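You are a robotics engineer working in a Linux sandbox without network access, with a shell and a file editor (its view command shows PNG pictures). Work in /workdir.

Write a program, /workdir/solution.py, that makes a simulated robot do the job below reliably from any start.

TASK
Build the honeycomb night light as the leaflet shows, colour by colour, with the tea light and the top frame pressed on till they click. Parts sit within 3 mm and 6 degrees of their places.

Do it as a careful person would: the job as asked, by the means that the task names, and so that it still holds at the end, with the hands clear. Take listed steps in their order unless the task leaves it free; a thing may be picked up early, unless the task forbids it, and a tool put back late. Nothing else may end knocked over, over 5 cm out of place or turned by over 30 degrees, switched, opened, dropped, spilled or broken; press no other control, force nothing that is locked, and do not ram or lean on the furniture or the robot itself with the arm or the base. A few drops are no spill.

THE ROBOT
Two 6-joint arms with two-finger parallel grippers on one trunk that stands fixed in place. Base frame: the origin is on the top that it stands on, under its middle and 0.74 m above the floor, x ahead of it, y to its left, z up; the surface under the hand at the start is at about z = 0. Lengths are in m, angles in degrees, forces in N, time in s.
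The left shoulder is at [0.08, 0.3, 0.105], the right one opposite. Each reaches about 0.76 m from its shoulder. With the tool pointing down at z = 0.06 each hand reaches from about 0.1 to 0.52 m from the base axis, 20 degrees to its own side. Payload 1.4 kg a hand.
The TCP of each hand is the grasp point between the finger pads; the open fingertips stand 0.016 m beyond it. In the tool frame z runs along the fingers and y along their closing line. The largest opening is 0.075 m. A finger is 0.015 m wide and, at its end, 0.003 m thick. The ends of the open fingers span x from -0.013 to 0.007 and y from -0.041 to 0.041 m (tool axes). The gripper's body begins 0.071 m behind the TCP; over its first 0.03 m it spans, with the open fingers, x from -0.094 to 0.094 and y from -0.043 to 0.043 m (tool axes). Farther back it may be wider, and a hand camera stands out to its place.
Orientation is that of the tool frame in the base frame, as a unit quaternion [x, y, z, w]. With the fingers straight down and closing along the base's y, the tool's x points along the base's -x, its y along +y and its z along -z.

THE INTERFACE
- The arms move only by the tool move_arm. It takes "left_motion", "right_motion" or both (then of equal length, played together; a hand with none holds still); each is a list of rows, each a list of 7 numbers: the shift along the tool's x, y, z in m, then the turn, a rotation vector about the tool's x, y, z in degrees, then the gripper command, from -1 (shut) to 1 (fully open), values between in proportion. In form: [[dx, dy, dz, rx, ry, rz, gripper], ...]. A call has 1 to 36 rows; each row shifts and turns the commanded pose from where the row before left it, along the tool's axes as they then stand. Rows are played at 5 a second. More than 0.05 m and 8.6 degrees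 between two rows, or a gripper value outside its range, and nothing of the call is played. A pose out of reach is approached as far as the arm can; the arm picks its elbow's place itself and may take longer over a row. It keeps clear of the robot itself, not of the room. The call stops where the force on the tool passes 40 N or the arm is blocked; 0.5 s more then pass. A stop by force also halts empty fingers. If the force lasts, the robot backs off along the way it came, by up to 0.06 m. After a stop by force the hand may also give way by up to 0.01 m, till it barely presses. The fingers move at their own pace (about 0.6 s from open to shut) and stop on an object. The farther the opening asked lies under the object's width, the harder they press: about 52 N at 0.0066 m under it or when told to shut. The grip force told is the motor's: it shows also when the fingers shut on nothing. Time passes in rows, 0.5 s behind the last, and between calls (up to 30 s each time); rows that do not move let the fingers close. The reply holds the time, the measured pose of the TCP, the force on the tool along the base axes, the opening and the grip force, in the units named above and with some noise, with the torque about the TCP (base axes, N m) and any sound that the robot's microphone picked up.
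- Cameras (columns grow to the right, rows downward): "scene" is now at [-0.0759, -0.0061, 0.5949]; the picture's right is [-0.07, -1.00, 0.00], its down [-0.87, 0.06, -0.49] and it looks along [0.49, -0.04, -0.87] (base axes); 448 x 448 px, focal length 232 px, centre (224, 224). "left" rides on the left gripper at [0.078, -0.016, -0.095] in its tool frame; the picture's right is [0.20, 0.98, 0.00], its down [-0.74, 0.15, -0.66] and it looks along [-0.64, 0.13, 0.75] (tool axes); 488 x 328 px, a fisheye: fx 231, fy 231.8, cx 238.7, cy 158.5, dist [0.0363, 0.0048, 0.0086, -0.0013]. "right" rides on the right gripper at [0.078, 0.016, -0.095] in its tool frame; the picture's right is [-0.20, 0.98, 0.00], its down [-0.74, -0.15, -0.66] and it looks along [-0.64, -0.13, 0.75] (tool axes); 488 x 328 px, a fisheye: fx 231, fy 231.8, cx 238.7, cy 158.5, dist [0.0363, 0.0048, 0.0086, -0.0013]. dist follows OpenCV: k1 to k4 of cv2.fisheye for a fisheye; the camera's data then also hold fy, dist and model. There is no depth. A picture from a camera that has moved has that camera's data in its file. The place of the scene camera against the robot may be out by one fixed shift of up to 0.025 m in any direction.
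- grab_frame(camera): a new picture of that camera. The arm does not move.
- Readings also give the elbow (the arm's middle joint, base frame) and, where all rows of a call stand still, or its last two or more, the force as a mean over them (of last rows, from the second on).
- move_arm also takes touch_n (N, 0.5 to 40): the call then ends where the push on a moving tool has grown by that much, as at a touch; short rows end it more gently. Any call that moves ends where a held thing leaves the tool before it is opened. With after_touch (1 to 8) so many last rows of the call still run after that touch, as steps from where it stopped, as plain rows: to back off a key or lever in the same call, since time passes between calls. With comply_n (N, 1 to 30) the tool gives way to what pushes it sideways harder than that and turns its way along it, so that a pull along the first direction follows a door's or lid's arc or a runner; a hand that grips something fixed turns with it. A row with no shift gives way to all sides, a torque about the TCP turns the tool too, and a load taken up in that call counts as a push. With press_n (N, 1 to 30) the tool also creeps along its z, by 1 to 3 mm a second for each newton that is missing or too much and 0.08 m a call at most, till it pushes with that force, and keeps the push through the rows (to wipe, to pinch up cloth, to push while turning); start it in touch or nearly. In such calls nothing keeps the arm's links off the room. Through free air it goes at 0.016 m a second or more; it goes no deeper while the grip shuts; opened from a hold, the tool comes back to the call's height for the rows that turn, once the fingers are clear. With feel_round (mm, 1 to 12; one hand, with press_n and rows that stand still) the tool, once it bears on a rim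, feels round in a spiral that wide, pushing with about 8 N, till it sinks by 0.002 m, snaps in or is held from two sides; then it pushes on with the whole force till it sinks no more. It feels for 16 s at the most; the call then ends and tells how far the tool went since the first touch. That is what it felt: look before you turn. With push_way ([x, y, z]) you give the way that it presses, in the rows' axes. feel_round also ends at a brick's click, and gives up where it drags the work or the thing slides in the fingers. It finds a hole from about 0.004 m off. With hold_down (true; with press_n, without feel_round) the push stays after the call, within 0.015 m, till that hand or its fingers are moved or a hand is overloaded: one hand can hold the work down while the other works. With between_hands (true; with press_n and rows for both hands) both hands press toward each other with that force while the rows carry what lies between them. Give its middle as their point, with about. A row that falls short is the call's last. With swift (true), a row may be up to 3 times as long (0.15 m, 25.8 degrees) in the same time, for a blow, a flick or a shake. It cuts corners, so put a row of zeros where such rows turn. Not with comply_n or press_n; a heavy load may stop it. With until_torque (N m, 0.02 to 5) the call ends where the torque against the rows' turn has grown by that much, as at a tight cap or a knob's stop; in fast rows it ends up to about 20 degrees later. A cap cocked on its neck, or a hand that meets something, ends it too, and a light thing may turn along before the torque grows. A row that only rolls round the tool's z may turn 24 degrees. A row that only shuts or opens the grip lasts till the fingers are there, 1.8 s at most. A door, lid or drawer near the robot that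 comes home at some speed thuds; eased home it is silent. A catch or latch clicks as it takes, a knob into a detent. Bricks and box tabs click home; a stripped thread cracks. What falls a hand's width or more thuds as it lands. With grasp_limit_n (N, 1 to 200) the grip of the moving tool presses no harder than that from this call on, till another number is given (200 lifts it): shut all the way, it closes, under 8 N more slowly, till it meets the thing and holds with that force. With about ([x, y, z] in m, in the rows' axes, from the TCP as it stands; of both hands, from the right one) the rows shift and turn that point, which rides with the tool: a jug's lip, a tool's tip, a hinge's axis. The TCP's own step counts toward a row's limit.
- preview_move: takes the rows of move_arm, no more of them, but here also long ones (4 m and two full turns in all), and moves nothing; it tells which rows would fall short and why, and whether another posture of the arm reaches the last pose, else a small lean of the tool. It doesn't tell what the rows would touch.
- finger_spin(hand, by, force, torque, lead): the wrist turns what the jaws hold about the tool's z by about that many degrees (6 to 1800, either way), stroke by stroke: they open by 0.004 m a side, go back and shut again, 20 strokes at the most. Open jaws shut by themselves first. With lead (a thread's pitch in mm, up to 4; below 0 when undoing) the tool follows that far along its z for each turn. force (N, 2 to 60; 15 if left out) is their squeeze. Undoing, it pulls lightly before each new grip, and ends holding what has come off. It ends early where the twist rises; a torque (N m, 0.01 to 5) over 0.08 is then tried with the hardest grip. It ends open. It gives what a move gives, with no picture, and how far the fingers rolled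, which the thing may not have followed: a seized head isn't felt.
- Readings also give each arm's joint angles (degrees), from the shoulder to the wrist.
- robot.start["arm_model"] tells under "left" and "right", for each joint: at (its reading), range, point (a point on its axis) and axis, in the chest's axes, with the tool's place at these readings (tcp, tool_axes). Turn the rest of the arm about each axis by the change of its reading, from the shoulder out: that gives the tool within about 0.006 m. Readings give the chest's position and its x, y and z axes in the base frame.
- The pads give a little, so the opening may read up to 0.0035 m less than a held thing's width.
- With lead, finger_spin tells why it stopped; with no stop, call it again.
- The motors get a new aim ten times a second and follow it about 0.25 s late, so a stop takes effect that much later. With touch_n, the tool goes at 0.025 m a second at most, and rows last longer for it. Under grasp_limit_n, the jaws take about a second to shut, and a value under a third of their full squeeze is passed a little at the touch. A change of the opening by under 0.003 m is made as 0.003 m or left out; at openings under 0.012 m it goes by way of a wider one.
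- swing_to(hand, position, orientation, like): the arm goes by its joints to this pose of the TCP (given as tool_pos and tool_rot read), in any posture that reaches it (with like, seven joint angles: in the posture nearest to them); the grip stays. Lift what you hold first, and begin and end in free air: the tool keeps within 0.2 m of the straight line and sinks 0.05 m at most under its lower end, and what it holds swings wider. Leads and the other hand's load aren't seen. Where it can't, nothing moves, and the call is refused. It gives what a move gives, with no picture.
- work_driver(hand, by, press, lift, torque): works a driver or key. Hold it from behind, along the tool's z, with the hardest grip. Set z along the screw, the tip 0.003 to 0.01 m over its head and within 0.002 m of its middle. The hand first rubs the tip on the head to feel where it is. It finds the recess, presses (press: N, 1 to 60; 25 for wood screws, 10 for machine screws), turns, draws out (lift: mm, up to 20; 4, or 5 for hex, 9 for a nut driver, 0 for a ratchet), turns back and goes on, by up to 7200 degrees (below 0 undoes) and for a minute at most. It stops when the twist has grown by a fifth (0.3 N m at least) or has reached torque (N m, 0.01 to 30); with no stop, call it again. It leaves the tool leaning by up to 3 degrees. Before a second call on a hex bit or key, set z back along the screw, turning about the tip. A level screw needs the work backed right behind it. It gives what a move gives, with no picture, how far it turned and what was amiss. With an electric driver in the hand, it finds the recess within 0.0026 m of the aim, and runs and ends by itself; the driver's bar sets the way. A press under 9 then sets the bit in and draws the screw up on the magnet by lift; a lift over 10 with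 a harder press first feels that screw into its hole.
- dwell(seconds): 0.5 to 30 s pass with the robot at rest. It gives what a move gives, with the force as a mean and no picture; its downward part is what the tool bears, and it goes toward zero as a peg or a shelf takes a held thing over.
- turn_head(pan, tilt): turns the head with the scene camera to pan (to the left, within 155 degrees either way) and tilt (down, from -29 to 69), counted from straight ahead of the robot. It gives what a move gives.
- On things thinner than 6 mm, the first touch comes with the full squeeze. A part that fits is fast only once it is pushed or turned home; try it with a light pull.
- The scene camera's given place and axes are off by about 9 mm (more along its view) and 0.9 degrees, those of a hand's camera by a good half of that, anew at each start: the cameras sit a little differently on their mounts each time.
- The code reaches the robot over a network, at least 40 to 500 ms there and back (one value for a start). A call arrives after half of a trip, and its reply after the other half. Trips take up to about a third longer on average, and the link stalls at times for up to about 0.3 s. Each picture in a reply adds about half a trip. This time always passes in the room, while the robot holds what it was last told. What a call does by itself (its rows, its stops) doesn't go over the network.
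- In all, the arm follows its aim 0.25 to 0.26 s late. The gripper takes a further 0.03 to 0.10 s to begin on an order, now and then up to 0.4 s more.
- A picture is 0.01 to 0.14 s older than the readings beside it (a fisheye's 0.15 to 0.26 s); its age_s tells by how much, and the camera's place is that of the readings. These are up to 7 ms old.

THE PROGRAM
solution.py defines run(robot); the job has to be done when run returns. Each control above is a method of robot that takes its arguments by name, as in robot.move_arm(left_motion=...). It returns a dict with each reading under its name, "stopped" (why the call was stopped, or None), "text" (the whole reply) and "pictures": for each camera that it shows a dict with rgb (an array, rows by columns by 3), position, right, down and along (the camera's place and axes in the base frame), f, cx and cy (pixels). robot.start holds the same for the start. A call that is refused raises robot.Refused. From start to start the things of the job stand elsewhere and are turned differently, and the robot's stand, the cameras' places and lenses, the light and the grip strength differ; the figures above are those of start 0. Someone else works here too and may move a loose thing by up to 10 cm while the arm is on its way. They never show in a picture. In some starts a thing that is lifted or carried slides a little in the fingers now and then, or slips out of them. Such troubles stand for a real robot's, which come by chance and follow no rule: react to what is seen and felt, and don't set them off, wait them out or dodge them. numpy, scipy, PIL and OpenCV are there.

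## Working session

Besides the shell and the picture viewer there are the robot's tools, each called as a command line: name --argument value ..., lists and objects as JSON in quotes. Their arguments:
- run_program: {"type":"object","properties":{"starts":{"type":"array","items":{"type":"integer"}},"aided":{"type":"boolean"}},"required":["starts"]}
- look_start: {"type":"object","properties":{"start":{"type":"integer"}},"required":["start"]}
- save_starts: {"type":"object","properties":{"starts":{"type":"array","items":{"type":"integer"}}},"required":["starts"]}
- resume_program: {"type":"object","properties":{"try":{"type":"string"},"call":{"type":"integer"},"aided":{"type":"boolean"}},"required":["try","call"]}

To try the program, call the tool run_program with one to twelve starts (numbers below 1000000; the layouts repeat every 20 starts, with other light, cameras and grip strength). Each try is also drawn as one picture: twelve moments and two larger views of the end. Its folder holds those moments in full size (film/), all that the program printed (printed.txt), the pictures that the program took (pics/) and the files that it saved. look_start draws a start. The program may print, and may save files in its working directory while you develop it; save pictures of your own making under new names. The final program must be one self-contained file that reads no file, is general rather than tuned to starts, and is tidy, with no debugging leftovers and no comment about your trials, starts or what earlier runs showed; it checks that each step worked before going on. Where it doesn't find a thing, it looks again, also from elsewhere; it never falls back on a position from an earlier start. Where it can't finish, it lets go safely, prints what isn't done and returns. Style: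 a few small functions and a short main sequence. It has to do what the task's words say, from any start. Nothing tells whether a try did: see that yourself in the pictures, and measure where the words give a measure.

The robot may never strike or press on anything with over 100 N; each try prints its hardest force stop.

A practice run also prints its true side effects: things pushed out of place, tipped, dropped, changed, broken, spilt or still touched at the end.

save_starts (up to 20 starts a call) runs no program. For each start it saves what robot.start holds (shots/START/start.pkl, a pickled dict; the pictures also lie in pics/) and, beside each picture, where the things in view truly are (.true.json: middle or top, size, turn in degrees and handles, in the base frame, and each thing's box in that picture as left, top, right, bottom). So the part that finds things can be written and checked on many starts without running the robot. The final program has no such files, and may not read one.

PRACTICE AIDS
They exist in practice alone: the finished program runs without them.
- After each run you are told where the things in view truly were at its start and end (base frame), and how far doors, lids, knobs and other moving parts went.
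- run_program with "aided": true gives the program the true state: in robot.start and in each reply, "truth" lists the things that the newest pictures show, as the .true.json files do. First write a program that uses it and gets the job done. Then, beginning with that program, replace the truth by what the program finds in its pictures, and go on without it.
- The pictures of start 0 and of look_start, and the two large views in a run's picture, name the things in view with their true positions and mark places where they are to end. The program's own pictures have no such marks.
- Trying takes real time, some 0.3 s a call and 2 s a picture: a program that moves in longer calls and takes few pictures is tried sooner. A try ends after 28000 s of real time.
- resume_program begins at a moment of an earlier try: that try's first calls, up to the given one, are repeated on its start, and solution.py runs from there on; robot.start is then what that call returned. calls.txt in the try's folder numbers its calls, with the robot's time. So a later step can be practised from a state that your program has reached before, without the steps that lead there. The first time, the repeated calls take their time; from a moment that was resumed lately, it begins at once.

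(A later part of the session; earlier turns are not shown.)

run_program --starts '[0]' --aided true

```text
start 0: the program ran to its end; ended at 20 s after 19 calls; force stops 0; side effects: none; picture: runs/003_start0/film.png
truly, at the start (base frame, m): dowelled hexagon plate middle [0.304, -0.029, 0.051], turned -87.0 degrees; blue drilled bar middle [0.238, 0.143, 0.031], turned 3.0 degrees; blue drilled bar middle [0.362, -0.152, 0.031], turned 3.0 degrees; blue drilled bar middle [0.343, 0.248, 0.031], turned 3.0 degrees; green drilled bar middle [0.35, 0.098, 0.031], turned 3.0 degrees; green drilled bar middle [0.236, 0.193, 0.031], turned 3.0 degrees; green drilled bar middle [0.254, -0.207, 0.031], turned 3.0 degrees; yellow drilled bar middle [0.234, 0.243, 0.031], turned 3.0 degrees; yellow drilled bar middle [0.364, -0.202, 0.031], turned 3.0 degrees; yellow drilled bar middle [0.348, 0.148, 0.031], turned 3.0 degrees; red drilled bar middle [0.252, -0.157, 0.031], turned 3.0 degrees; red drilled bar middle [0.346, 0.198, 0.031], turned 3.0 degrees; red drilled bar middle [0.24, 0.093, 0.031], turned 3.0 degrees; battery tea light middle [0.269, 0.304, 0.038], turned -87.0 degrees; hexagon top frame middle [0.317, -0.317, 0.032], turned -87.0 degrees; black craft board middle [0.304, -0.029, 0.014], turned -87.0 degrees
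truly, at the end (base frame, m): dowelled hexagon plate middle [0.304, -0.029, 0.051], turned -87.0 degrees; blue drilled bar middle [0.238, 0.143, 0.031], turned 3.0 degrees; blue drilled bar middle [0.362, -0.152, 0.031], turned 3.0 degrees; blue drilled bar middle [0.343, 0.248, 0.031], turned 3.0 degrees; green drilled bar middle [0.35, 0.098, 0.031], turned 3.0 degrees; green drilled bar middle [0.236, 0.193, 0.031], turned 3.0 degrees; green drilled bar middle [0.254, -0.207, 0.031], turned 3.0 degrees; yellow drilled bar middle [0.234, 0.243, 0.031], turned 3.0 degrees; yellow drilled bar middle [0.364, -0.202, 0.031], turned 3.0 degrees; yellow drilled bar middle [0.348, 0.148, 0.031], turned 3.0 degrees; red drilled bar middle [0.252, -0.157, 0.031], turned 3.0 degrees; red drilled bar middle [0.346, 0.198, 0.031], turned 3.0 degrees; red drilled bar middle [0.24, 0.093, 0.031], turned 3.0 degrees; battery tea light middle [0.269, 0.304, 0.038], turned -87.0 degrees; hexagon top frame middle [0.317, -0.317, 0.032], turned -87.0 degrees; black craft board middle [0.304, -0.029, 0.014], turned -87.0 degrees
075
left_finger_force: 0.1
left_joint angles: [-2.1, -3.1, 0.0, 111.6, 72.3, 89.5, 1.3]
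left_elbow: [0.0659, 0.2999, 0.3688]
right_tool_pos: [0.3957, -0.2935, 0.1254]
right_tool_rot: [0.002, 1.0, 0.005, -0.017]
right_force: [-0.2, 0.1, -0.2]
right_wrist_torque: [0.01, 0.01, 0.0]
right_finger_gap: 0.075
right_finger_force: 0.1
right_joint angles: [0.6, 26.2, 0.0, 72.5, 83.2, 89.3, 0.8]
right_elbow: [0.197, -0.2981, 0.342]
left joints allow a turn about the tool's z of: [120.0, -120.0]
chest position: [-0.0001, -0.0001, 0.105]
chest axes: [[1.0, 0.0, 0.0], [0.0, 1.0, 0.0], [0.0, 0.0, 1.0]]
head pan, tilt: [-4.1, 60.7]
target [0.269, 0.304, 0.08] real 0.5725991725921631 []
clock: 17.8
left_tool_pos: [0.2711, 0.3041, 0.0894]
left_tool_rot: [-0.024, 1.0, -0.004, 0.001]
left_force: [1.9, 0.1, 1.9]
left_wrist_torque: [0.02, 0.0, 0.01]
left_finger_gap: 0.075
left_finger_force: 0.0
left_joint angles: [-1.7, -3.2, 0.0, 115.8, 67.3, 89.5, 0.9]
left_elbow: [0.0649, 0.3, 0.3691]
right_tool_pos: [0.3957, -0.2936, 0.1254]
right_tool_rot: [0.002, 1.0, 0.005, -0.017]
right_force: [0.5, 0.7, 0.0]
right_wrist_torque: [-0.03, -0.02, 0.0]
right_finger_gap: 0.075
right_finger_force: 0.1
right_joint angles: [0.6, 26.2, 0.0, 72.5, 83.2, 89.3, 0.8]
right_elbow: [0.197, -0.2981, 0.342]
left joints allow a turn about the tool's z of: [130.0, -120.0]
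chest position: [-0.0001, -0.0001, 0.105]
chest axes: [[1.0, 0.0, 0.0], [0.0, 1.0, 0.0], [0.0, 0.0, 1.0]]
head pan, tilt: [-4.1, 60.7]
grab 1.144000768661499 taken ['stopped', 'text', 'taken', 'truth', 'pictures']
target [0.317, -0.317, 0.075] real 1.0859651565551758 []
clock: 19.6
left_tool_pos: [0.2717, 0.304, 0.0884]
left_tool_rot: [-0.023, 1.0, -0.004, 0.003]
left_force: [2.1, 0.9, -0.1]
left_wrist_torque: [0.02, 0.06, 0.02]
left_finger_gap: 0.075
left_finger_force: 0.0
left_joint angles: [-1.7, -3.2, 0.0, 116.0, 66.9, 89.5, 0.9]
left_elbow: [0.0649, 0.3, 0.3691]
right_tool_pos: [0.3166, -0.3132, 0.074]
right_tool_rot: [-0.024, 1.0, 0.005, -0.011]
right_force: [2.9, 1.0, 0.7]
right_wrist_torque: [0.03, 0.04, 0.02]
right_finger_gap: 0.075
right_finger_force: 0.1
right_joint angles: [-2.4, 8.6, 0.0, 107.3, 65.4, 89.5, -5.1]
right_elbow: [0.119, -0.3019, 0.3662]
right joints allow a turn about the tool's z of: [130.0, -120.0]
chest position: [-0.0001, -0.0001, 0.105]
chest axes: [[1.0, 0.0, 0.0], [0.0, 1.0, 0.0], [0.0, 0.0, 1.0]]
head pan, tilt: [-4.1, 60.7]
grab 0.874030351638794 taken ['stopped', 'text', 'taken', 'truth', 'pictures']
```

```bash
cd /workdir; ls -R runs/003_start0 | head -60; cat runs/003_start0/calls.txt; grep -E "^(target|grab|left_tool|left_force|/|\[)" runs/003_start0/printed.txt
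```

```text
runs/003_start0:
calls.txt
film
film.png
log.pkl
pics
printed.txt
solution.py

runs/003_start0/film:
00_0s.png
01_0s.png
02_5s.png
03_5s.png
04_5s.png
05_13s.png
06_13s.png
07_18s.png
08_18s.png
09_18s.png
10_20s.png
11_20s.png

runs/003_start0/pics:
000_left.json
000_left.png
000_right.json
000_right.png
000_scene.json
000_scene.png
002_left.json
002_left.png
004_left.json
004_left.png
007_left.json
007_left.png
010_left.json
010_left.png
012_left.json
012_left.png
016_left.json
016_left.png
020_left.json
020_left.png
022_right.json
022_right.png
1 2.0 s move_arm
2 2.1 s grab_frame
3 4.0 s move_arm
4 4.0 s grab_frame
5 5.3 s move_arm
6 5.4 s grab_frame
7 6.3 s move_arm
8 8.3 s move_arm
9 8.4 s grab_frame
10 9.9 s move_arm
11 10.0 s grab_frame
12 12.7 s move_arm
13 14.2 s move_arm
14 14.3 s grab_frame
15 16.8 s move_arm
16 17.8 s move_arm
17 17.9 s grab_frame
18 19.6 s move_arm
19 19.7 s grab_frame
/workdir/runs/003_start0 ['.link', 'solution.py', 'printed.txt', 'pics'] 3.13.15 (main, Aug  5 2026, 12:25:43) [GCC 15.3.0]
['Refused', 'start']
target [0.304, 0.15, 0.14] real 1.1088991165161133 []
left_tool_pos: [0.3089, 0.1463, 0.1357]
left_tool_rot: [0.009, 1.0, -0.003, -0.005]
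left_force: [3.7, -1.8, 1.3]
grab 1.1177740097045898 taken ['stopped', 'text', 'taken', 'truth', 'pictures']
target [0.304, -0.029, 0.14] real 0.98441481590271 []
left_tool_pos: [0.301, 0.0056, 0.1425]
left_tool_rot: [-0.003, 1.0, -0.009, 0.007]
left_force: [-2.9, 3.2, -2.6]
grab 0.926051139831543 taken ['stopped', 'text', 'taken', 'truth', 'pictures']
target [0.304, -0.029, 0.115] real 0.813162088394165 []
left_tool_pos: [0.3017, -0.0051, 0.1308]
left_tool_rot: [0.119, 0.993, -0.007, 0.006]
left_force: [-4.6, 5.1, -3.6]
grab 0.9593136310577393 taken ['stopped', 'text', 'taken', 'truth', 'pictures']
target [0.304, -0.029, 0.2] real 0.530310869216919 []
left_tool_pos: [0.3029, -0.0053, 0.1331]
left_tool_rot: [0.125, 0.992, -0.008, 0.009]
left_force: [-3.7, 3.9, -2.7]
target [0.42, 0.03, 0.17] real 1.1464686393737793 []
left_tool_pos: [0.4142, 0.0238, 0.1556]
left_tool_rot: [0.02, 0.96, 0.011, 0.279]
left_force: [2.8, -3.0, 2.2]
grab 0.9839050769805908 taken ['stopped', 'text', 'taken', 'truth', 'pictures']
target [0.42, -0.09, 0.17] real 0.7721664905548096 []
left_tool_pos: [0.4273, -0.0742, 0.1861]
left_tool_rot: [-0.005, 0.944, -0.027, 0.328]
left_force: [-2.2, 4.2, -1.5]
grab 0.8068256378173828 taken ['stopped', 'text', 'taken', 'truth', 'pictures']
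target [0.24, 0.093, 0.16] real 1.5652029514312744 []
left_tool_pos: [0.2388, 0.0918, 0.1596]
left_tool_rot: [-0.04, 0.999, 0.023, -0.004]
left_force: [2.3, -1.6, 1.7]
target [0.24, 0.093, 0.07] real 1.2398426532745361 []
left_tool_pos: [0.2334, 0.0952, 0.0731]
left_tool_rot: [-0.027, 1.0, 0.009, -0.008]
left_force: [1.6, -1.7, 1.4]
grab 0.9615411758422852 taken ['stopped', 'text', 'taken', 'truth', 'pictures']
target [0.269, 0.304, 0.12] real 1.508967638015747 []
left_tool_pos: [0.2699, 0.3052, 0.1082]
left_tool_rot: [-0.029, 1.0, -0.005, -0.007]
left_force: [0.0, -0.1, -1.2]
target [0.269, 0.304, 0.08] real 0.5725991725921631 []
left_tool_pos: [0.2711, 0.3041, 0.0894]
left_tool_rot: [-0.024, 1.0, -0.004, 0.001]
left_force: [1.9, 0.1, 1.9]
grab 1.144000768661499 taken ['stopped', 'text', 'taken', 'truth', 'pictures']
target [0.317, -0.317, 0.075] real 1.0859651565551758 []
left_tool_pos: [0.2717, 0.304, 0.0884]
left_tool_rot: [-0.023, 1.0, -0.004, 0.003]
left_force: [2.1, 0.9, -0.1]
grab 0.874030351638794 taken ['stopped', 'text', 'taken', 'truth', 'pictures']
```

View /workdir/runs/003_start0/film.png

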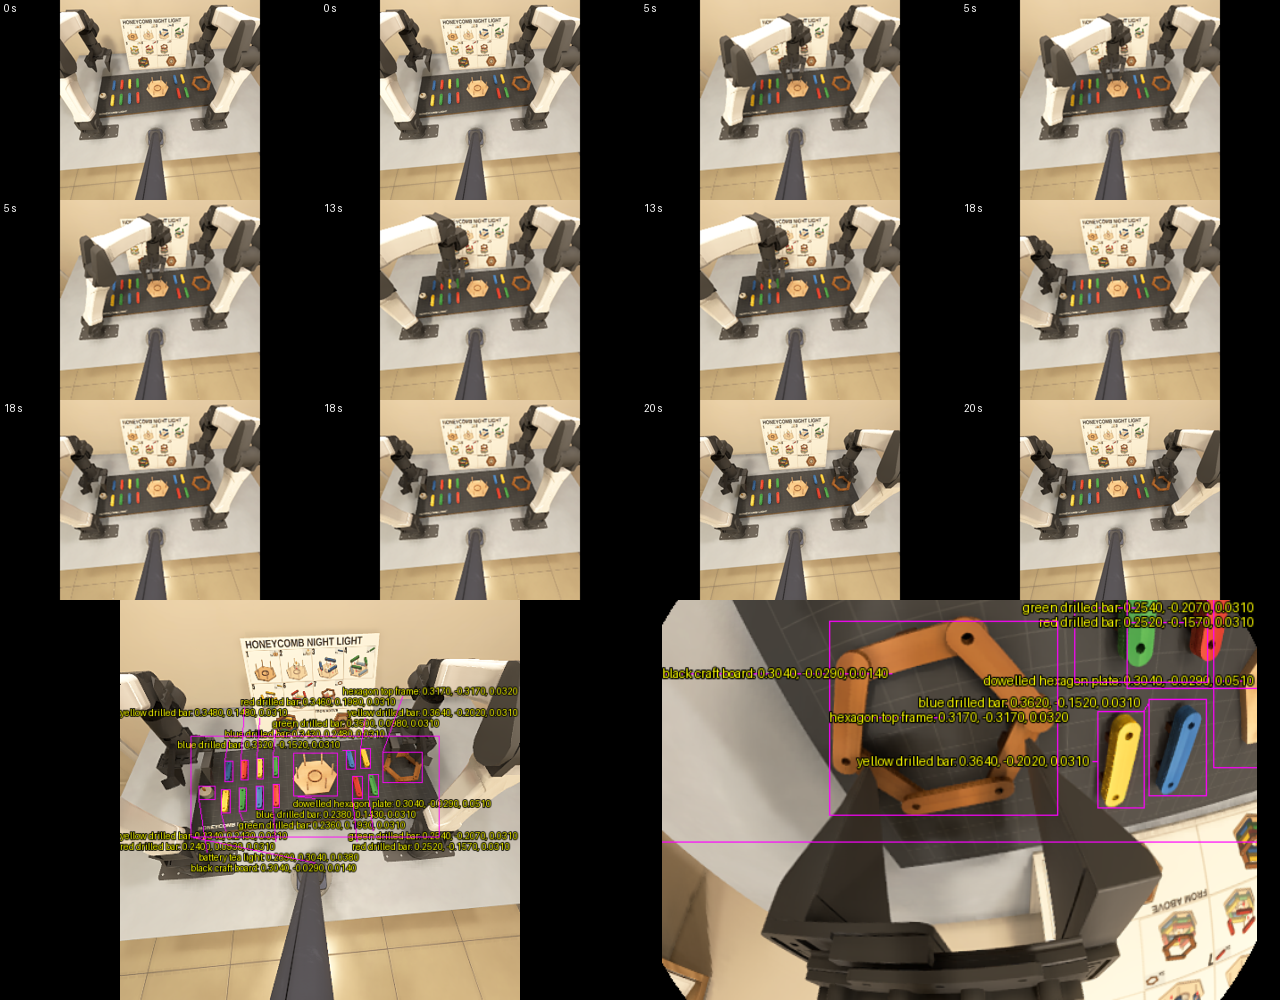

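```bash
cd /workdir; grep -vE "^(right_|chest|head|left_finger|left_wrist|left_elbow|clock)" runs/003_start0/printed.txt | head -60; python3 -c "
import cv2, numpy as np, glob
fs=sorted(glob.glob('runs/003_start0/pics/0[0-9][0-9]_*.png'))[3:]
ims=[cv2.resize(cv2.imread(f),None,fx=1.5,fy=1.5,interpolation=cv2.INTER_CUBIC) for f in fs]
cv2.imwrite('v/a.png',np.vstack([np.hstack(ims[i*2:i*2+2]) for i in range(4)]))
"
```

```text
/workdir/runs/003_start0 ['.link', 'solution.py', 'printed.txt', 'pics'] 3.13.15 (main, Aug  5 2026, 12:25:43) [GCC 15.3.0]
['Refused', 'start']
target [0.304, 0.15, 0.14] real 1.1088991165161133 []
left_tool_pos: [0.3089, 0.1463, 0.1357]
left_tool_rot: [0.009, 1.0, -0.003, -0.005]
left_force: [3.7, -1.8, 1.3]
left_joint angles: [27.5, 13.3, 0.0, 87.4, 79.7, 89.4, 26.5]
left joints allow a turn about the tool's z of: [150.0, -90.0]
grab 1.1177740097045898 taken ['stopped', 'text', 'taken', 'truth', 'pictures']
target [0.304, -0.029, 0.14] real 0.98441481590271 []
left_tool_pos: [0.301, 0.0056, 0.1425]
left_tool_rot: [-0.003, 1.0, -0.009, 0.007]
left_force: [-2.9, 3.2, -2.6]
left_joint angles: [45.9, 31.4, 0.0, 60.3, 87.1, 89.9, 46.2]
left hand out of reach, approached as far as the arm can: row 6 (row 6: joint 4 at its end (1 is at the shoulder); short by 0.03 m and 0.0 degrees)
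left joints allow a turn about the tool's z of: [10.0, -70.0]
grab 0.926051139831543 taken ['stopped', 'text', 'taken', 'truth', 'pictures']
target [0.304, -0.029, 0.115] real 0.813162088394165 []
left_tool_pos: [0.3017, -0.0051, 0.1308]
left_tool_rot: [0.119, 0.993, -0.007, 0.006]
left_force: [-4.6, 5.1, -3.6]
left_joint angles: [47.9, 35.6, 0.0, 56.3, 87.0, 89.9, 34.2]
left hand out of reach, approached as far as the arm can: row 3 (row 3: joint 4 at its end (1 is at the shoulder); short by 0.004 m and 3.0 degrees)
left joints allow a turn about the tool's z of: [10.0, -80.0]
grab 0.9593136310577393 taken ['stopped', 'text', 'taken', 'truth', 'pictures']
target [0.304, -0.029, 0.2] real 0.530310869216919 []
left_tool_pos: [0.3029, -0.0053, 0.1331]
left_tool_rot: [0.125, 0.992, -0.008, 0.009]
left_force: [-3.7, 3.9, -2.7]
left_joint angles: [47.9, 35.7, 0.0, 55.5, 87.4, 89.9, 33.6]
left hand out of reach, approached as far as the arm can: row 1 (row 1: joint 4 at its end (1 is at the shoulder); short by 0.024 m and 4.0 degrees)
left joints allow a turn about the tool's z of: [10.0, -80.0]
target [0.42, 0.03, 0.17] real 1.1464686393737793 []
left_tool_pos: [0.4142, 0.0238, 0.1556]
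left_tool_rot: [0.02, 0.96, 0.011, 0.279]
left_force: [2.8, -3.0, 2.2]
left_joint angles: [42.8, 25.1, 0.0, 68.9, 61.3, 111.8, 35.5]
left joints allow a turn about the tool's z of: [160.0, -80.0]
grab 0.9839050769805908 taken ['stopped', 'text', 'taken', 'truth', 'pictures']
target [0.42, -0.09, 0.17] real 0.7721664905548096 []
left_tool_pos: [0.4273, -0.0742, 0.1861]
left_tool_rot: [-0.005, 0.944, -0.027, 0.328]
left_force: [-2.2, 4.2, -1.5]
left_joint angles: [50.7, 50.1, 0.0, 21.4, 79.7, 116.6, 44.3]
left hand out of reach, approached as far as the arm can: row 4 (row 4: the arm can't take that pose from this posture; short by 0.019 m and 1.0 degrees)
left joints allow a turn about the tool's z of: [0.0, -70.0]
grab 0.8068256378173828 taken ['stopped', 'text', 'taken', 'truth', 'pictures']
target [0.24, 0.093, 0.16] real 1.5652029514312744 []
left_tool_pos: [0.2388, 0.0918, 0.1596]
left_tool_rot: [-0.04, 0.999, 0.023, -0.004]
left_force: [2.3, -1.6, 1.7]
left_joint angles: [43.4, 9.1, 0.0, 86.9, 86.2, 91.6, 48.1]
left joints allow a turn about the tool's z of: [180.0, -70.0]
target [0.24, 0.093, 0.07] real 1.2398426532745361 []
left_tool_pos: [0.2334, 0.0952, 0.0731]
left_tool_rot: [-0.027, 1.0, 0.009, -0.008]
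left_force: [1.6, -1.7, 1.4]
left_joint angles: [43.0, 7.9, 0.0, 108.2, 65.3, 90.0, 46.1]
left joints allow a turn about the tool's z of: [170.0, -70.0]
grab 0.9615411758422852 taken ['stopped', 'text', 'taken', 'truth', 'pictures']
```

View /workdir/v/a.png

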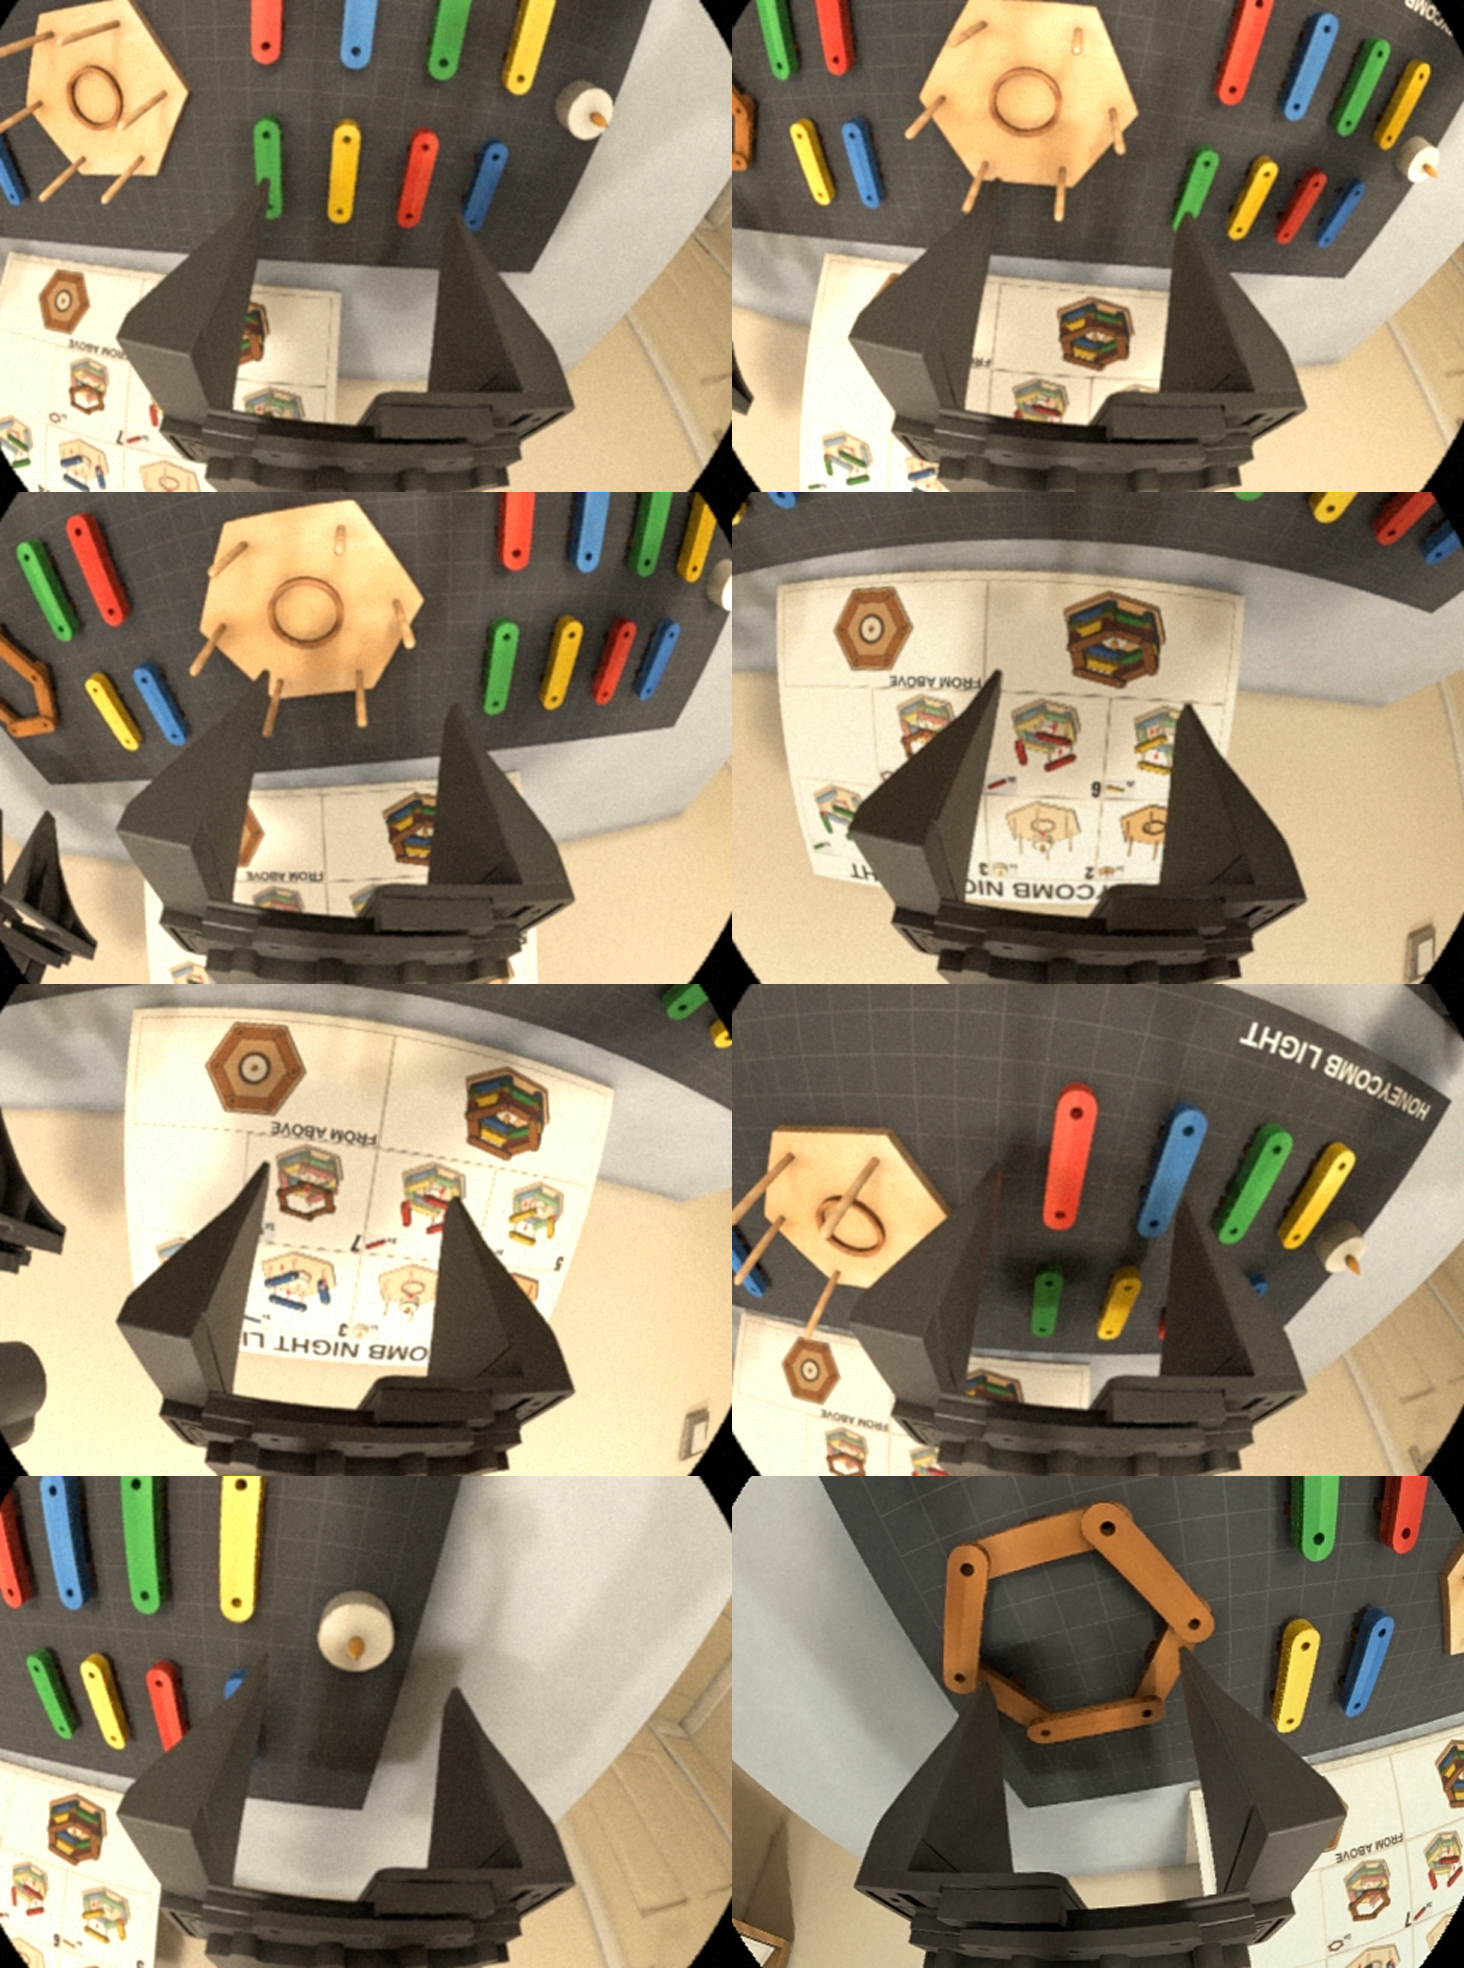

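```bash
cd /workdir; python3 -c "
import pickle, numpy as np
from scipy.spatial.transform import Rotation as Rot
np.set_printoptions(precision=4,suppress=True,linewidth=150)
for i in [0,1,2,7]:
  s=pickle.load(open(f'shots/{i}/start.pkl','rb'))
  for h in ['left','right']:
    m=s['arm_model'][h]
    q=np.array([0,0,0,90,90,90,0.])
    R=np.eye(3);t=np.zeros(3)
    P=[];A=[]
    for j in range(7):
        p=np.array(m['point'][j]);a=np.array(m['axis'][j])
        P.append(R@p+t);A.append(R@a)
        if j==2: continue
        Rj=Rot.from_rotvec(a/np.linalg.norm(a)*np.radians(q[j]-m['at'][j])).as_matrix()
        t=t+R@(p-Rj@p);R=R@Rj
    if i==0: print(np.hstack([P,A]))
    print(i,h,R@m['tcp']+t,(R@np.array(m['tool_axes']).T).ravel())
    c=s['pictures'][h];Rt=Rot.from_quat(s[h+'_tool_rot']).as_matrix()
    print('   cam',Rt.T@(c['position']-s[h+'_tool_pos']),Rt.T@c['right'],Rt.T@c['along'],c['f'],c['fy'],c['cx'],c['cy'],c['dist'])
"
python3 -c "
import cv2, numpy as np
a=cv2.imread('runs/003_start0/pics/016_left.png')[60:260,0:280]
b=cv2.imread('runs/003_start0/pics/004_left.png')[0:160,100:380]
cv2.imwrite('v/a.png',cv2.resize(np.vstack([a,b]),None,fx=4.5,fy=4.5,interpolation=cv2.INTER_CUBIC))
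"
```

```text
[[ 0.06    0.3    -0.0409  0.      0.     -1.    ]
 [ 0.08    0.3     0.      0.0001  1.      0.    ]
 [ 0.08    0.3     0.      0.      0.      0.    ]
 [ 0.08    0.3     0.2641  0.0001  1.      0.    ]
 [ 0.325   0.2999  0.324   0.0001  1.     -0.    ]
 [ 0.3645  0.3     0.2501  1.     -0.0001  0.    ]
 [ 0.325   0.3     0.2147  0.     -0.      1.    ]]
0 left [0.281  0.3    0.0838] [-1.      0.0001 -0.      0.0001  1.      0.      0.0001  0.0001 -1.    ]
   cam [ 0.0785 -0.0159 -0.0959] [ 0.2017  0.9794 -0.0011] [-0.6438  0.1334  0.7535] 231.0 231.8 238.7 158.5 [ 0.0363  0.0048  0.0086 -0.0013]
[[ 0.06   -0.3    -0.0409  0.      0.      1.    ]
 [ 0.08   -0.3    -0.     -0.      1.      0.    ]
 [ 0.08   -0.3    -0.      0.      0.      0.    ]
 [ 0.08   -0.2999  0.264  -0.      1.     -0.    ]
 [ 0.325  -0.3     0.324  -0.      1.     -0.    ]
 [ 0.3645 -0.3     0.25   -1.     -0.      0.0001]
 [ 0.325  -0.3     0.2147 -0.0001  0.     -1.    ]]
0 right [ 0.2809 -0.3     0.0837] [-1.     -0.     -0.0001  0.      1.      0.      0.0001  0.0001 -1.    ]
   cam [ 0.0775  0.0157 -0.0945] [-0.2025  0.9793 -0.0021] [-0.6439 -0.1316  0.7537] 231.0 231.8 238.7 158.5 [ 0.0363  0.0048  0.0086 -0.0013]
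1 left [0.281  0.3    0.0838] [-1.     -0.0001 -0.     -0.0001  1.      0.     -0.     -0.     -1.    ]
   cam [ 0.0781 -0.0155 -0.0961] [0.2003 0.9797 0.0001] [-0.6454  0.1318  0.7525] 231.0 231.8 238.7 158.5 [ 0.0363  0.0048  0.0086 -0.0013]
1 right [ 0.2809 -0.3     0.0837] [-1.      0.     -0.0002  0.      1.     -0.      0.0002 -0.0001 -1.    ]
   cam [ 0.0781  0.016  -0.0947] [-0.205   0.9788 -0.0013] [-0.6443 -0.1339  0.7529] 231.0 231.8 238.7 158.5 [ 0.0363  0.0048  0.0086 -0.0013]
2 left [0.281  0.3    0.0837] [-1.     -0.      0.0002 -0.      1.     -0.     -0.0002 -0.0001 -1.    ]
   cam [ 0.0775 -0.0162 -0.0958] [0.2041 0.979  0.0003] [-0.6418  0.1336  0.7551] 231.0 231.8 238.7 158.5 [ 0.0363  0.0048  0.0086 -0.0013]
2 right [ 0.2809 -0.3     0.0838] [-1.      0.0001  0.0001 -0.      1.      0.     -0.0001  0.0001 -1.    ]
   cam [ 0.0775  0.0164 -0.0944] [-0.2011  0.9796  0.0007] [-0.6429 -0.1325  0.7544] 231.0 231.8 238.7 158.5 [ 0.0363  0.0048  0.0086 -0.0013]
7 left [0.2809 0.3    0.0837] [-1.      0.0002 -0.0001  0.0002  1.     -0.      0.0001 -0.0001 -1.    ]
   cam [ 0.0781 -0.0163 -0.0962] [ 0.2041  0.979  -0.0014] [-0.6423  0.135   0.7544] 231.0 231.8 238.7 158.5 [ 0.0363  0.0048  0.0086 -0.0013]
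7 right [ 0.281  -0.3     0.0837] [-1.      0.      0.0001  0.0001  1.     -0.     -0.0001 -0.     -1.    ]
   cam [ 0.0783  0.0155 -0.0942] [-0.2011  0.9796 -0.0007] [-0.6433 -0.1314  0.7542] 231.0 231.8 238.7 158.5 [ 0.0363  0.0048  0.0086 -0.0013]
```

View /workdir/v/a.png

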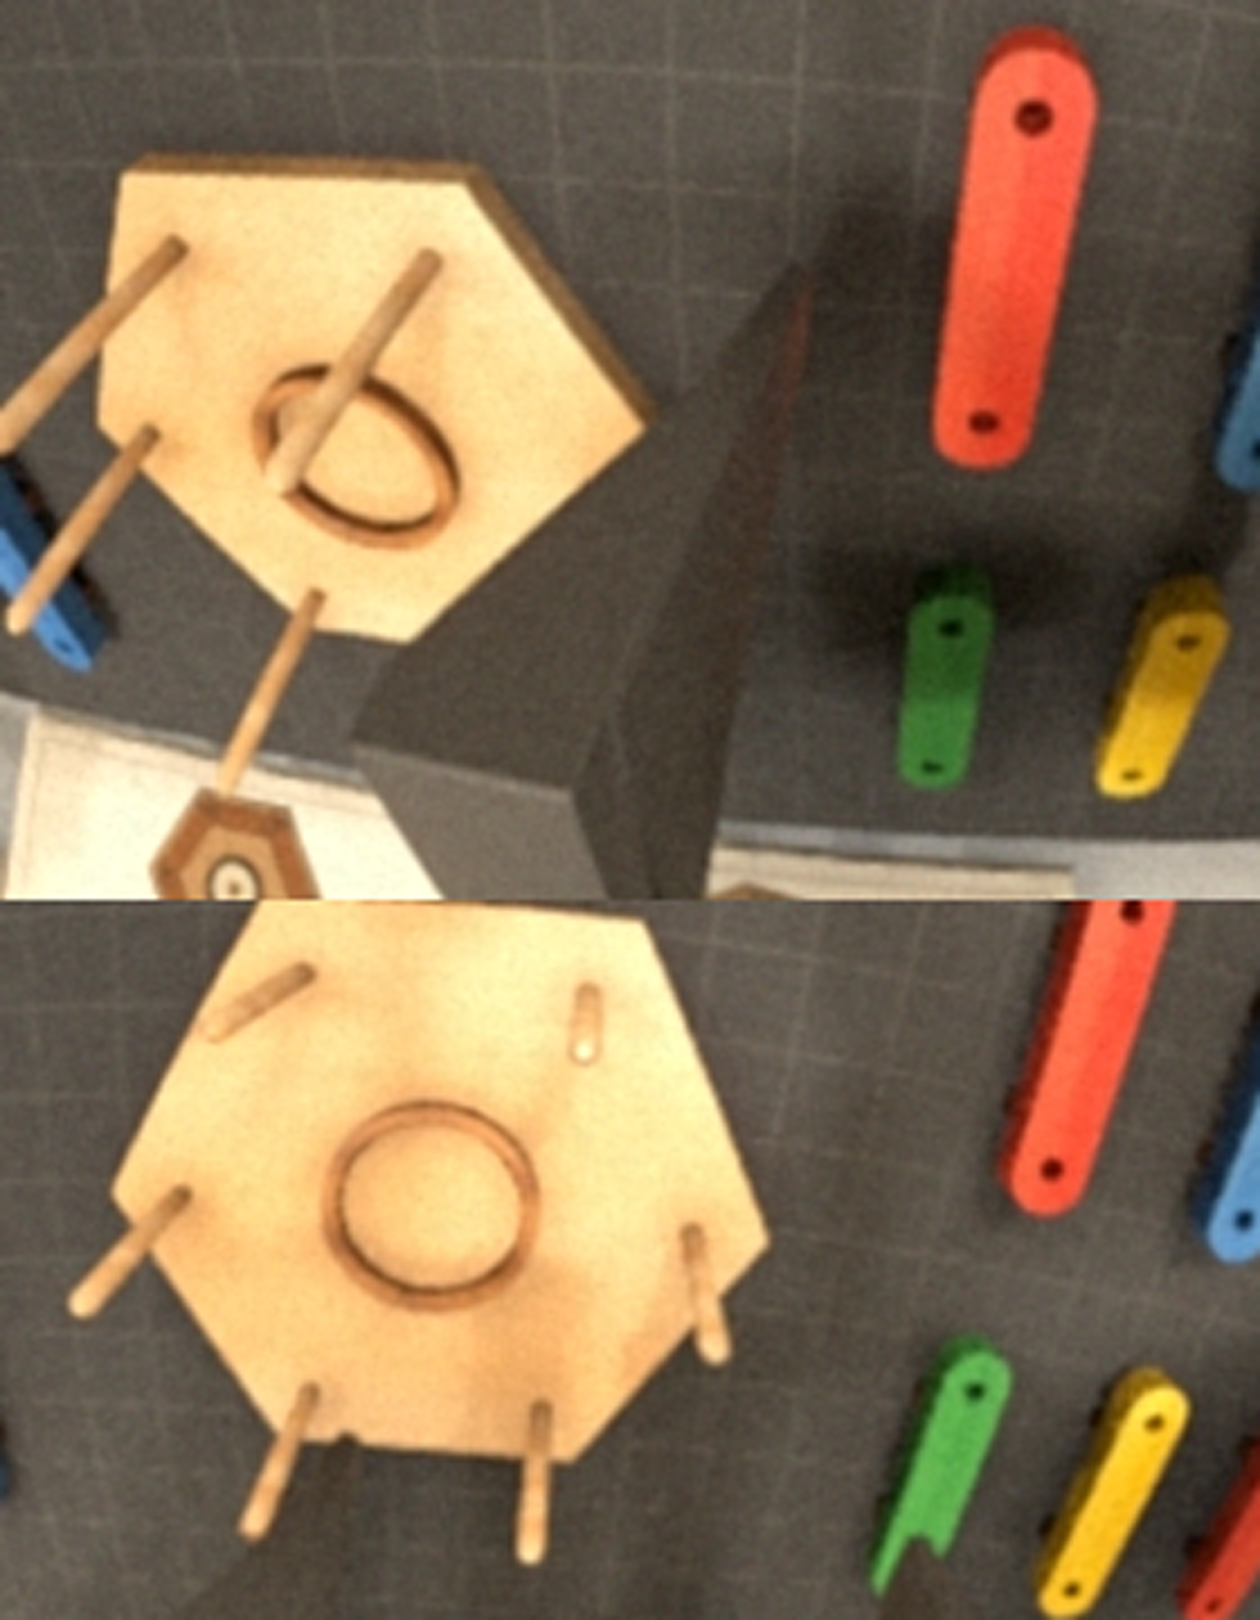

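```bash
cd /workdir; mkdir -p dev; cat > dev/base.py <<'EOF'
import numpy as np, pickle, time
from scipy.spatial.transform import Rotation as Rot
def rz(a): return Rot.from_euler('z',a,degrees=True).as_matrix()
def ry(a): return Rot.from_euler('y',a,degrees=True).as_matrix()
def rx(a): return Rot.from_euler('x',a,degrees=True).as_matrix()
D0=np.diag([-1.,1,-1])
def down(yaw,pitch=0): return rz(yaw)@ry(-pitch)@D0
def T(R=None,p=None):
    M=np.eye(4)
    if R is not None: M[:3,:3]=R
    if p is not None: M[:3,3]=p
    return M
def pose(r,h): return T(Rot.from_quat(r[h+'_tool_rot']).as_matrix(),r[h+'_tool_pos'])
def joints(r,h): return np.delete(np.array(r[h+'_joint angles']),2)
SG={'left':1,'right':-1}
def fk(h,q):
    s=SG[h]
    R=rz(-s*q[0]);p=np.array([0.06,0.3*s,0.105])+R@[0.02,0,0]
    R=R@ry(q[1]);p=p+R@[0,0,0.264]
    R=R@ry(q[2]-90);p=p+R@[0.245,0,0.06]
    R=R@ry(q[3]-90);p=p+R@[0,0,-0.074]
    R=R@rx(s*(q[4]-90))@rz(s*q[5]);p=p+R@[-0.044,0,-0.1663]
    return T(R@D0,p)
def ik(h,M):
    s=SG[h]
    R=M[:3,:3]@D0
    w=M[:3,3]-R@[-0.044,0,-0.1663]-[0.06,0.3*s,0.105]
    a1=np.degrees(np.arctan2(w[1],w[0]))
    sm,a5,a6=Rot.from_matrix(rz(-a1)@R).as_euler('YXZ',degrees=True)
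    e=rz(-a1)@w+ry(sm)@[0,0,0.074]-[0.02,0,0]
    l1,l2=0.264,np.hypot(0.245,0.06);d=np.hypot(e[0],e[2])
    c=(d*d-l1*l1-l2*l2)/(2*l1*l2)
    if abs(c)>1: return np.full(6,np.nan)
    b=np.arccos(c)
    q2=np.degrees(np.arctan2(e[0],e[2])-np.arctan2(l2*np.sin(b),l1+l2*c))
    q3=np.degrees(b)+np.degrees(np.arctan2(0.06,0.245))
    return np.array([-s*a1,q2,q3,sm+180-q2-q3,90+s*a5,s*a6])
def row(A,B,g):
    D=np.linalg.inv(A)@B
    return [float(v) for v in (*D[:3,3],*Rot.from_matrix(D[:3,:3]).as_rotvec(degrees=True),g)]
def line(A,B,step=0.03,ang=7):
    rv=Rot.from_matrix(A[:3,:3].T@B[:3,:3]).as_rotvec()
    n=int(max(1,np.ceil(np.linalg.norm(B[:3,3]-A[:3,3])/step),np.ceil(np.degrees(np.linalg.norm(rv))/ang)))
    return [T(A[:3,:3]@Rot.from_rotvec(rv*i/n).as_matrix(),A[:3,3]+(B[:3,3]-A[:3,3])*i/n) for i in range(n+1)]
def rows(A,B,g,**k):
    L=line(A,B,**k)
    return [row(a,b,g) for a,b in zip(L,L[1:])]
class Logged:
    def __init__(s,robot): s.robot=robot;s.log=[('start',{},robot.start)];s.start=robot.start;s.Refused=robot.Refused;s.tag=''
    def __getattr__(s,n):
        def f(**k):
            r=getattr(s.robot,n)(**k);s.log.append((n,dict(k,tag=s.tag),r));return r
        return f
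    def save(s): pickle.dump(s.log,open('log.pkl','wb'))
EOF
python3 -c "
import sys;sys.path.insert(0,'dev')
from base import *
np.set_printoptions(precision=2,suppress=True,linewidth=150)
for r in pickle.load(open('runs/003_start0/log.pkl','rb')):
    if 'clock' in r:
        for h in ['left']: print(ik(h,pose(r,h))-joints(r,h), 1000*(fk(h,joints(r,h))-pose(r,h))[:3,3])
print(ik('right',pose(r0:=pickle.load(open('runs/003_start0/log.pkl','rb'))[-2],'right'))-joints(r0,'right'))
"
cat > solution.py <<'EOF'
import sys; sys.path.insert(0,'/workdir/dev')
from base import *
def run(robot):
    robot=Logged(robot); r=robot.start
    def go(h,B,g=1):
        nonlocal r
        r=robot.move_arm(**{h+'_motion':rows(pose(r,h),B,g)})
    def step(h,d,g=1):
        nonlocal r
        r=robot.move_arm(**{h+'_motion':[[*map(float,d),g]]})
    h='right'
    go(h,T(down(20),[0.31,-0.04,0.115]))
    robot.tag='zero'
    for i in range(4): step(h,np.zeros(6)); robot.grab_frame(camera=h)
    for ax in range(6):
        robot.tag='ax%d'%ax
        for sgn in [-1]*6+[1]*9+[-1]*3:
            d=np.zeros(6);d[ax]=sgn*(0.0015 if ax<3 else 0.7)
            step(h,d); robot.grab_frame(camera=h)
    robot.save()
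EOF
```

```text
[ 0.03  0.   -0.04 -0.01  0.03 -0.01] [-0.15  0.11 -0.12]
[-0.05 -0.01 -0.05 -0.03 -0.04 -0.01] [-0.4   0.07 -0.29]
[ 0.   -0.03  0.01  0.07 -0.05  0.04] [ 0.37 -0.13 -0.21]
[ 0.01 -0.01  0.02  0.01  0.08 -0.05] [-0.06 -0.21  0.07]
[ 0.    0.11 -0.15  0.13  0.01  0.1 ] [-0.06  0.1   0.13]
[ 0.01  0.    0.12 -0.07  0.11  0.05] [-0.22 -0.1   0.5 ]
[ 0.02 -0.02  0.1  -0.07 -0.09 -0.06] [0.3  0.17 0.3 ]
[ 0.02  0.01 -0.03 -0.01  0.09  0.01] [-0.24 -0.02  0.01]
[-0.02  0.05 -0.06  0.02 -0.07 -0.1 ] [-0.19  0.04 -0.07]
[ 0.01  0.03 -0.02 -0.03  0.04  0.16] [-0.2   0.02  0.06]
[ 0.05 -0.02  0.02 -0.04  0.04  0.09] [-0.09  0.14  0.04]
[ 0.02  0.01 -0.07  0.06  0.01 -0.04]
```

run_program --starts '[0]' --aided true

```text
start 0: the program ran to its end; ended at 112 s after 225 calls; force stops 0; side effects: none; picture: runs/004_start0/film.png
truly, at the start (base frame, m): dowelled hexagon plate middle [0.304, -0.029, 0.051], turned -87.0 degrees; blue drilled bar middle [0.238, 0.143, 0.031], turned 3.0 degrees; blue drilled bar middle [0.362, -0.152, 0.031], turned 3.0 degrees; blue drilled bar middle [0.343, 0.248, 0.031], turned 3.0 degrees; green drilled bar middle [0.35, 0.098, 0.031], turned 3.0 degrees; green drilled bar middle [0.236, 0.193, 0.031], turned 3.0 degrees; green drilled bar middle [0.254, -0.207, 0.031], turned 3.0 degrees; yellow drilled bar middle [0.234, 0.243, 0.031], turned 3.0 degrees; yellow drilled bar middle [0.364, -0.202, 0.031], turned 3.0 degrees; yellow drilled bar middle [0.348, 0.148, 0.031], turned 3.0 degrees; red drilled bar middle [0.252, -0.157, 0.031], turned 3.0 degrees; red drilled bar middle [0.346, 0.198, 0.031], turned 3.0 degrees; red drilled bar middle [0.24, 0.093, 0.031], turned 3.0 degrees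; battery tea light middle [0.269, 0.304, 0.038], turned -87.0 degrees; hexagon top frame middle [0.317, -0.317, 0.032], turned -87.0 degrees; black craft board middle [0.304, -0.029, 0.014], turned -87.0 degrees
truly, at the end (base frame, m): dowelled hexagon plate middle [0.304, -0.029, 0.051], turned -87.0 degrees; blue drilled bar middle [0.238, 0.143, 0.031], turned 3.0 degrees; blue drilled bar middle [0.362, -0.152, 0.031], turned 3.0 degrees; blue drilled bar middle [0.343, 0.248, 0.031], turned 3.0 degrees; green drilled bar middle [0.35, 0.098, 0.031], turned 3.0 degrees; green drilled bar middle [0.236, 0.193, 0.031], turned 3.0 degrees; green drilled bar middle [0.254, -0.207, 0.031], turned 3.0 degrees; yellow drilled bar middle [0.234, 0.243, 0.031], turned 3.0 degrees; yellow drilled bar middle [0.364, -0.202, 0.031], turned 3.0 degrees; yellow drilled bar middle [0.348, 0.148, 0.031], turned 3.0 degrees; red drilled bar middle [0.252, -0.157, 0.031], turned 3.0 degrees; red drilled bar middle [0.346, 0.198, 0.031], turned 3.0 degrees; red drilled bar middle [0.24, 0.093, 0.031], turned 3.0 degrees; battery tea light middle [0.269, 0.304, 0.038], turned -87.0 degrees; hexagon top frame middle [0.317, -0.317, 0.032], turned -87.0 degrees; black craft board middle [0.304, -0.029, 0.014], turned -87.0 degrees
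```

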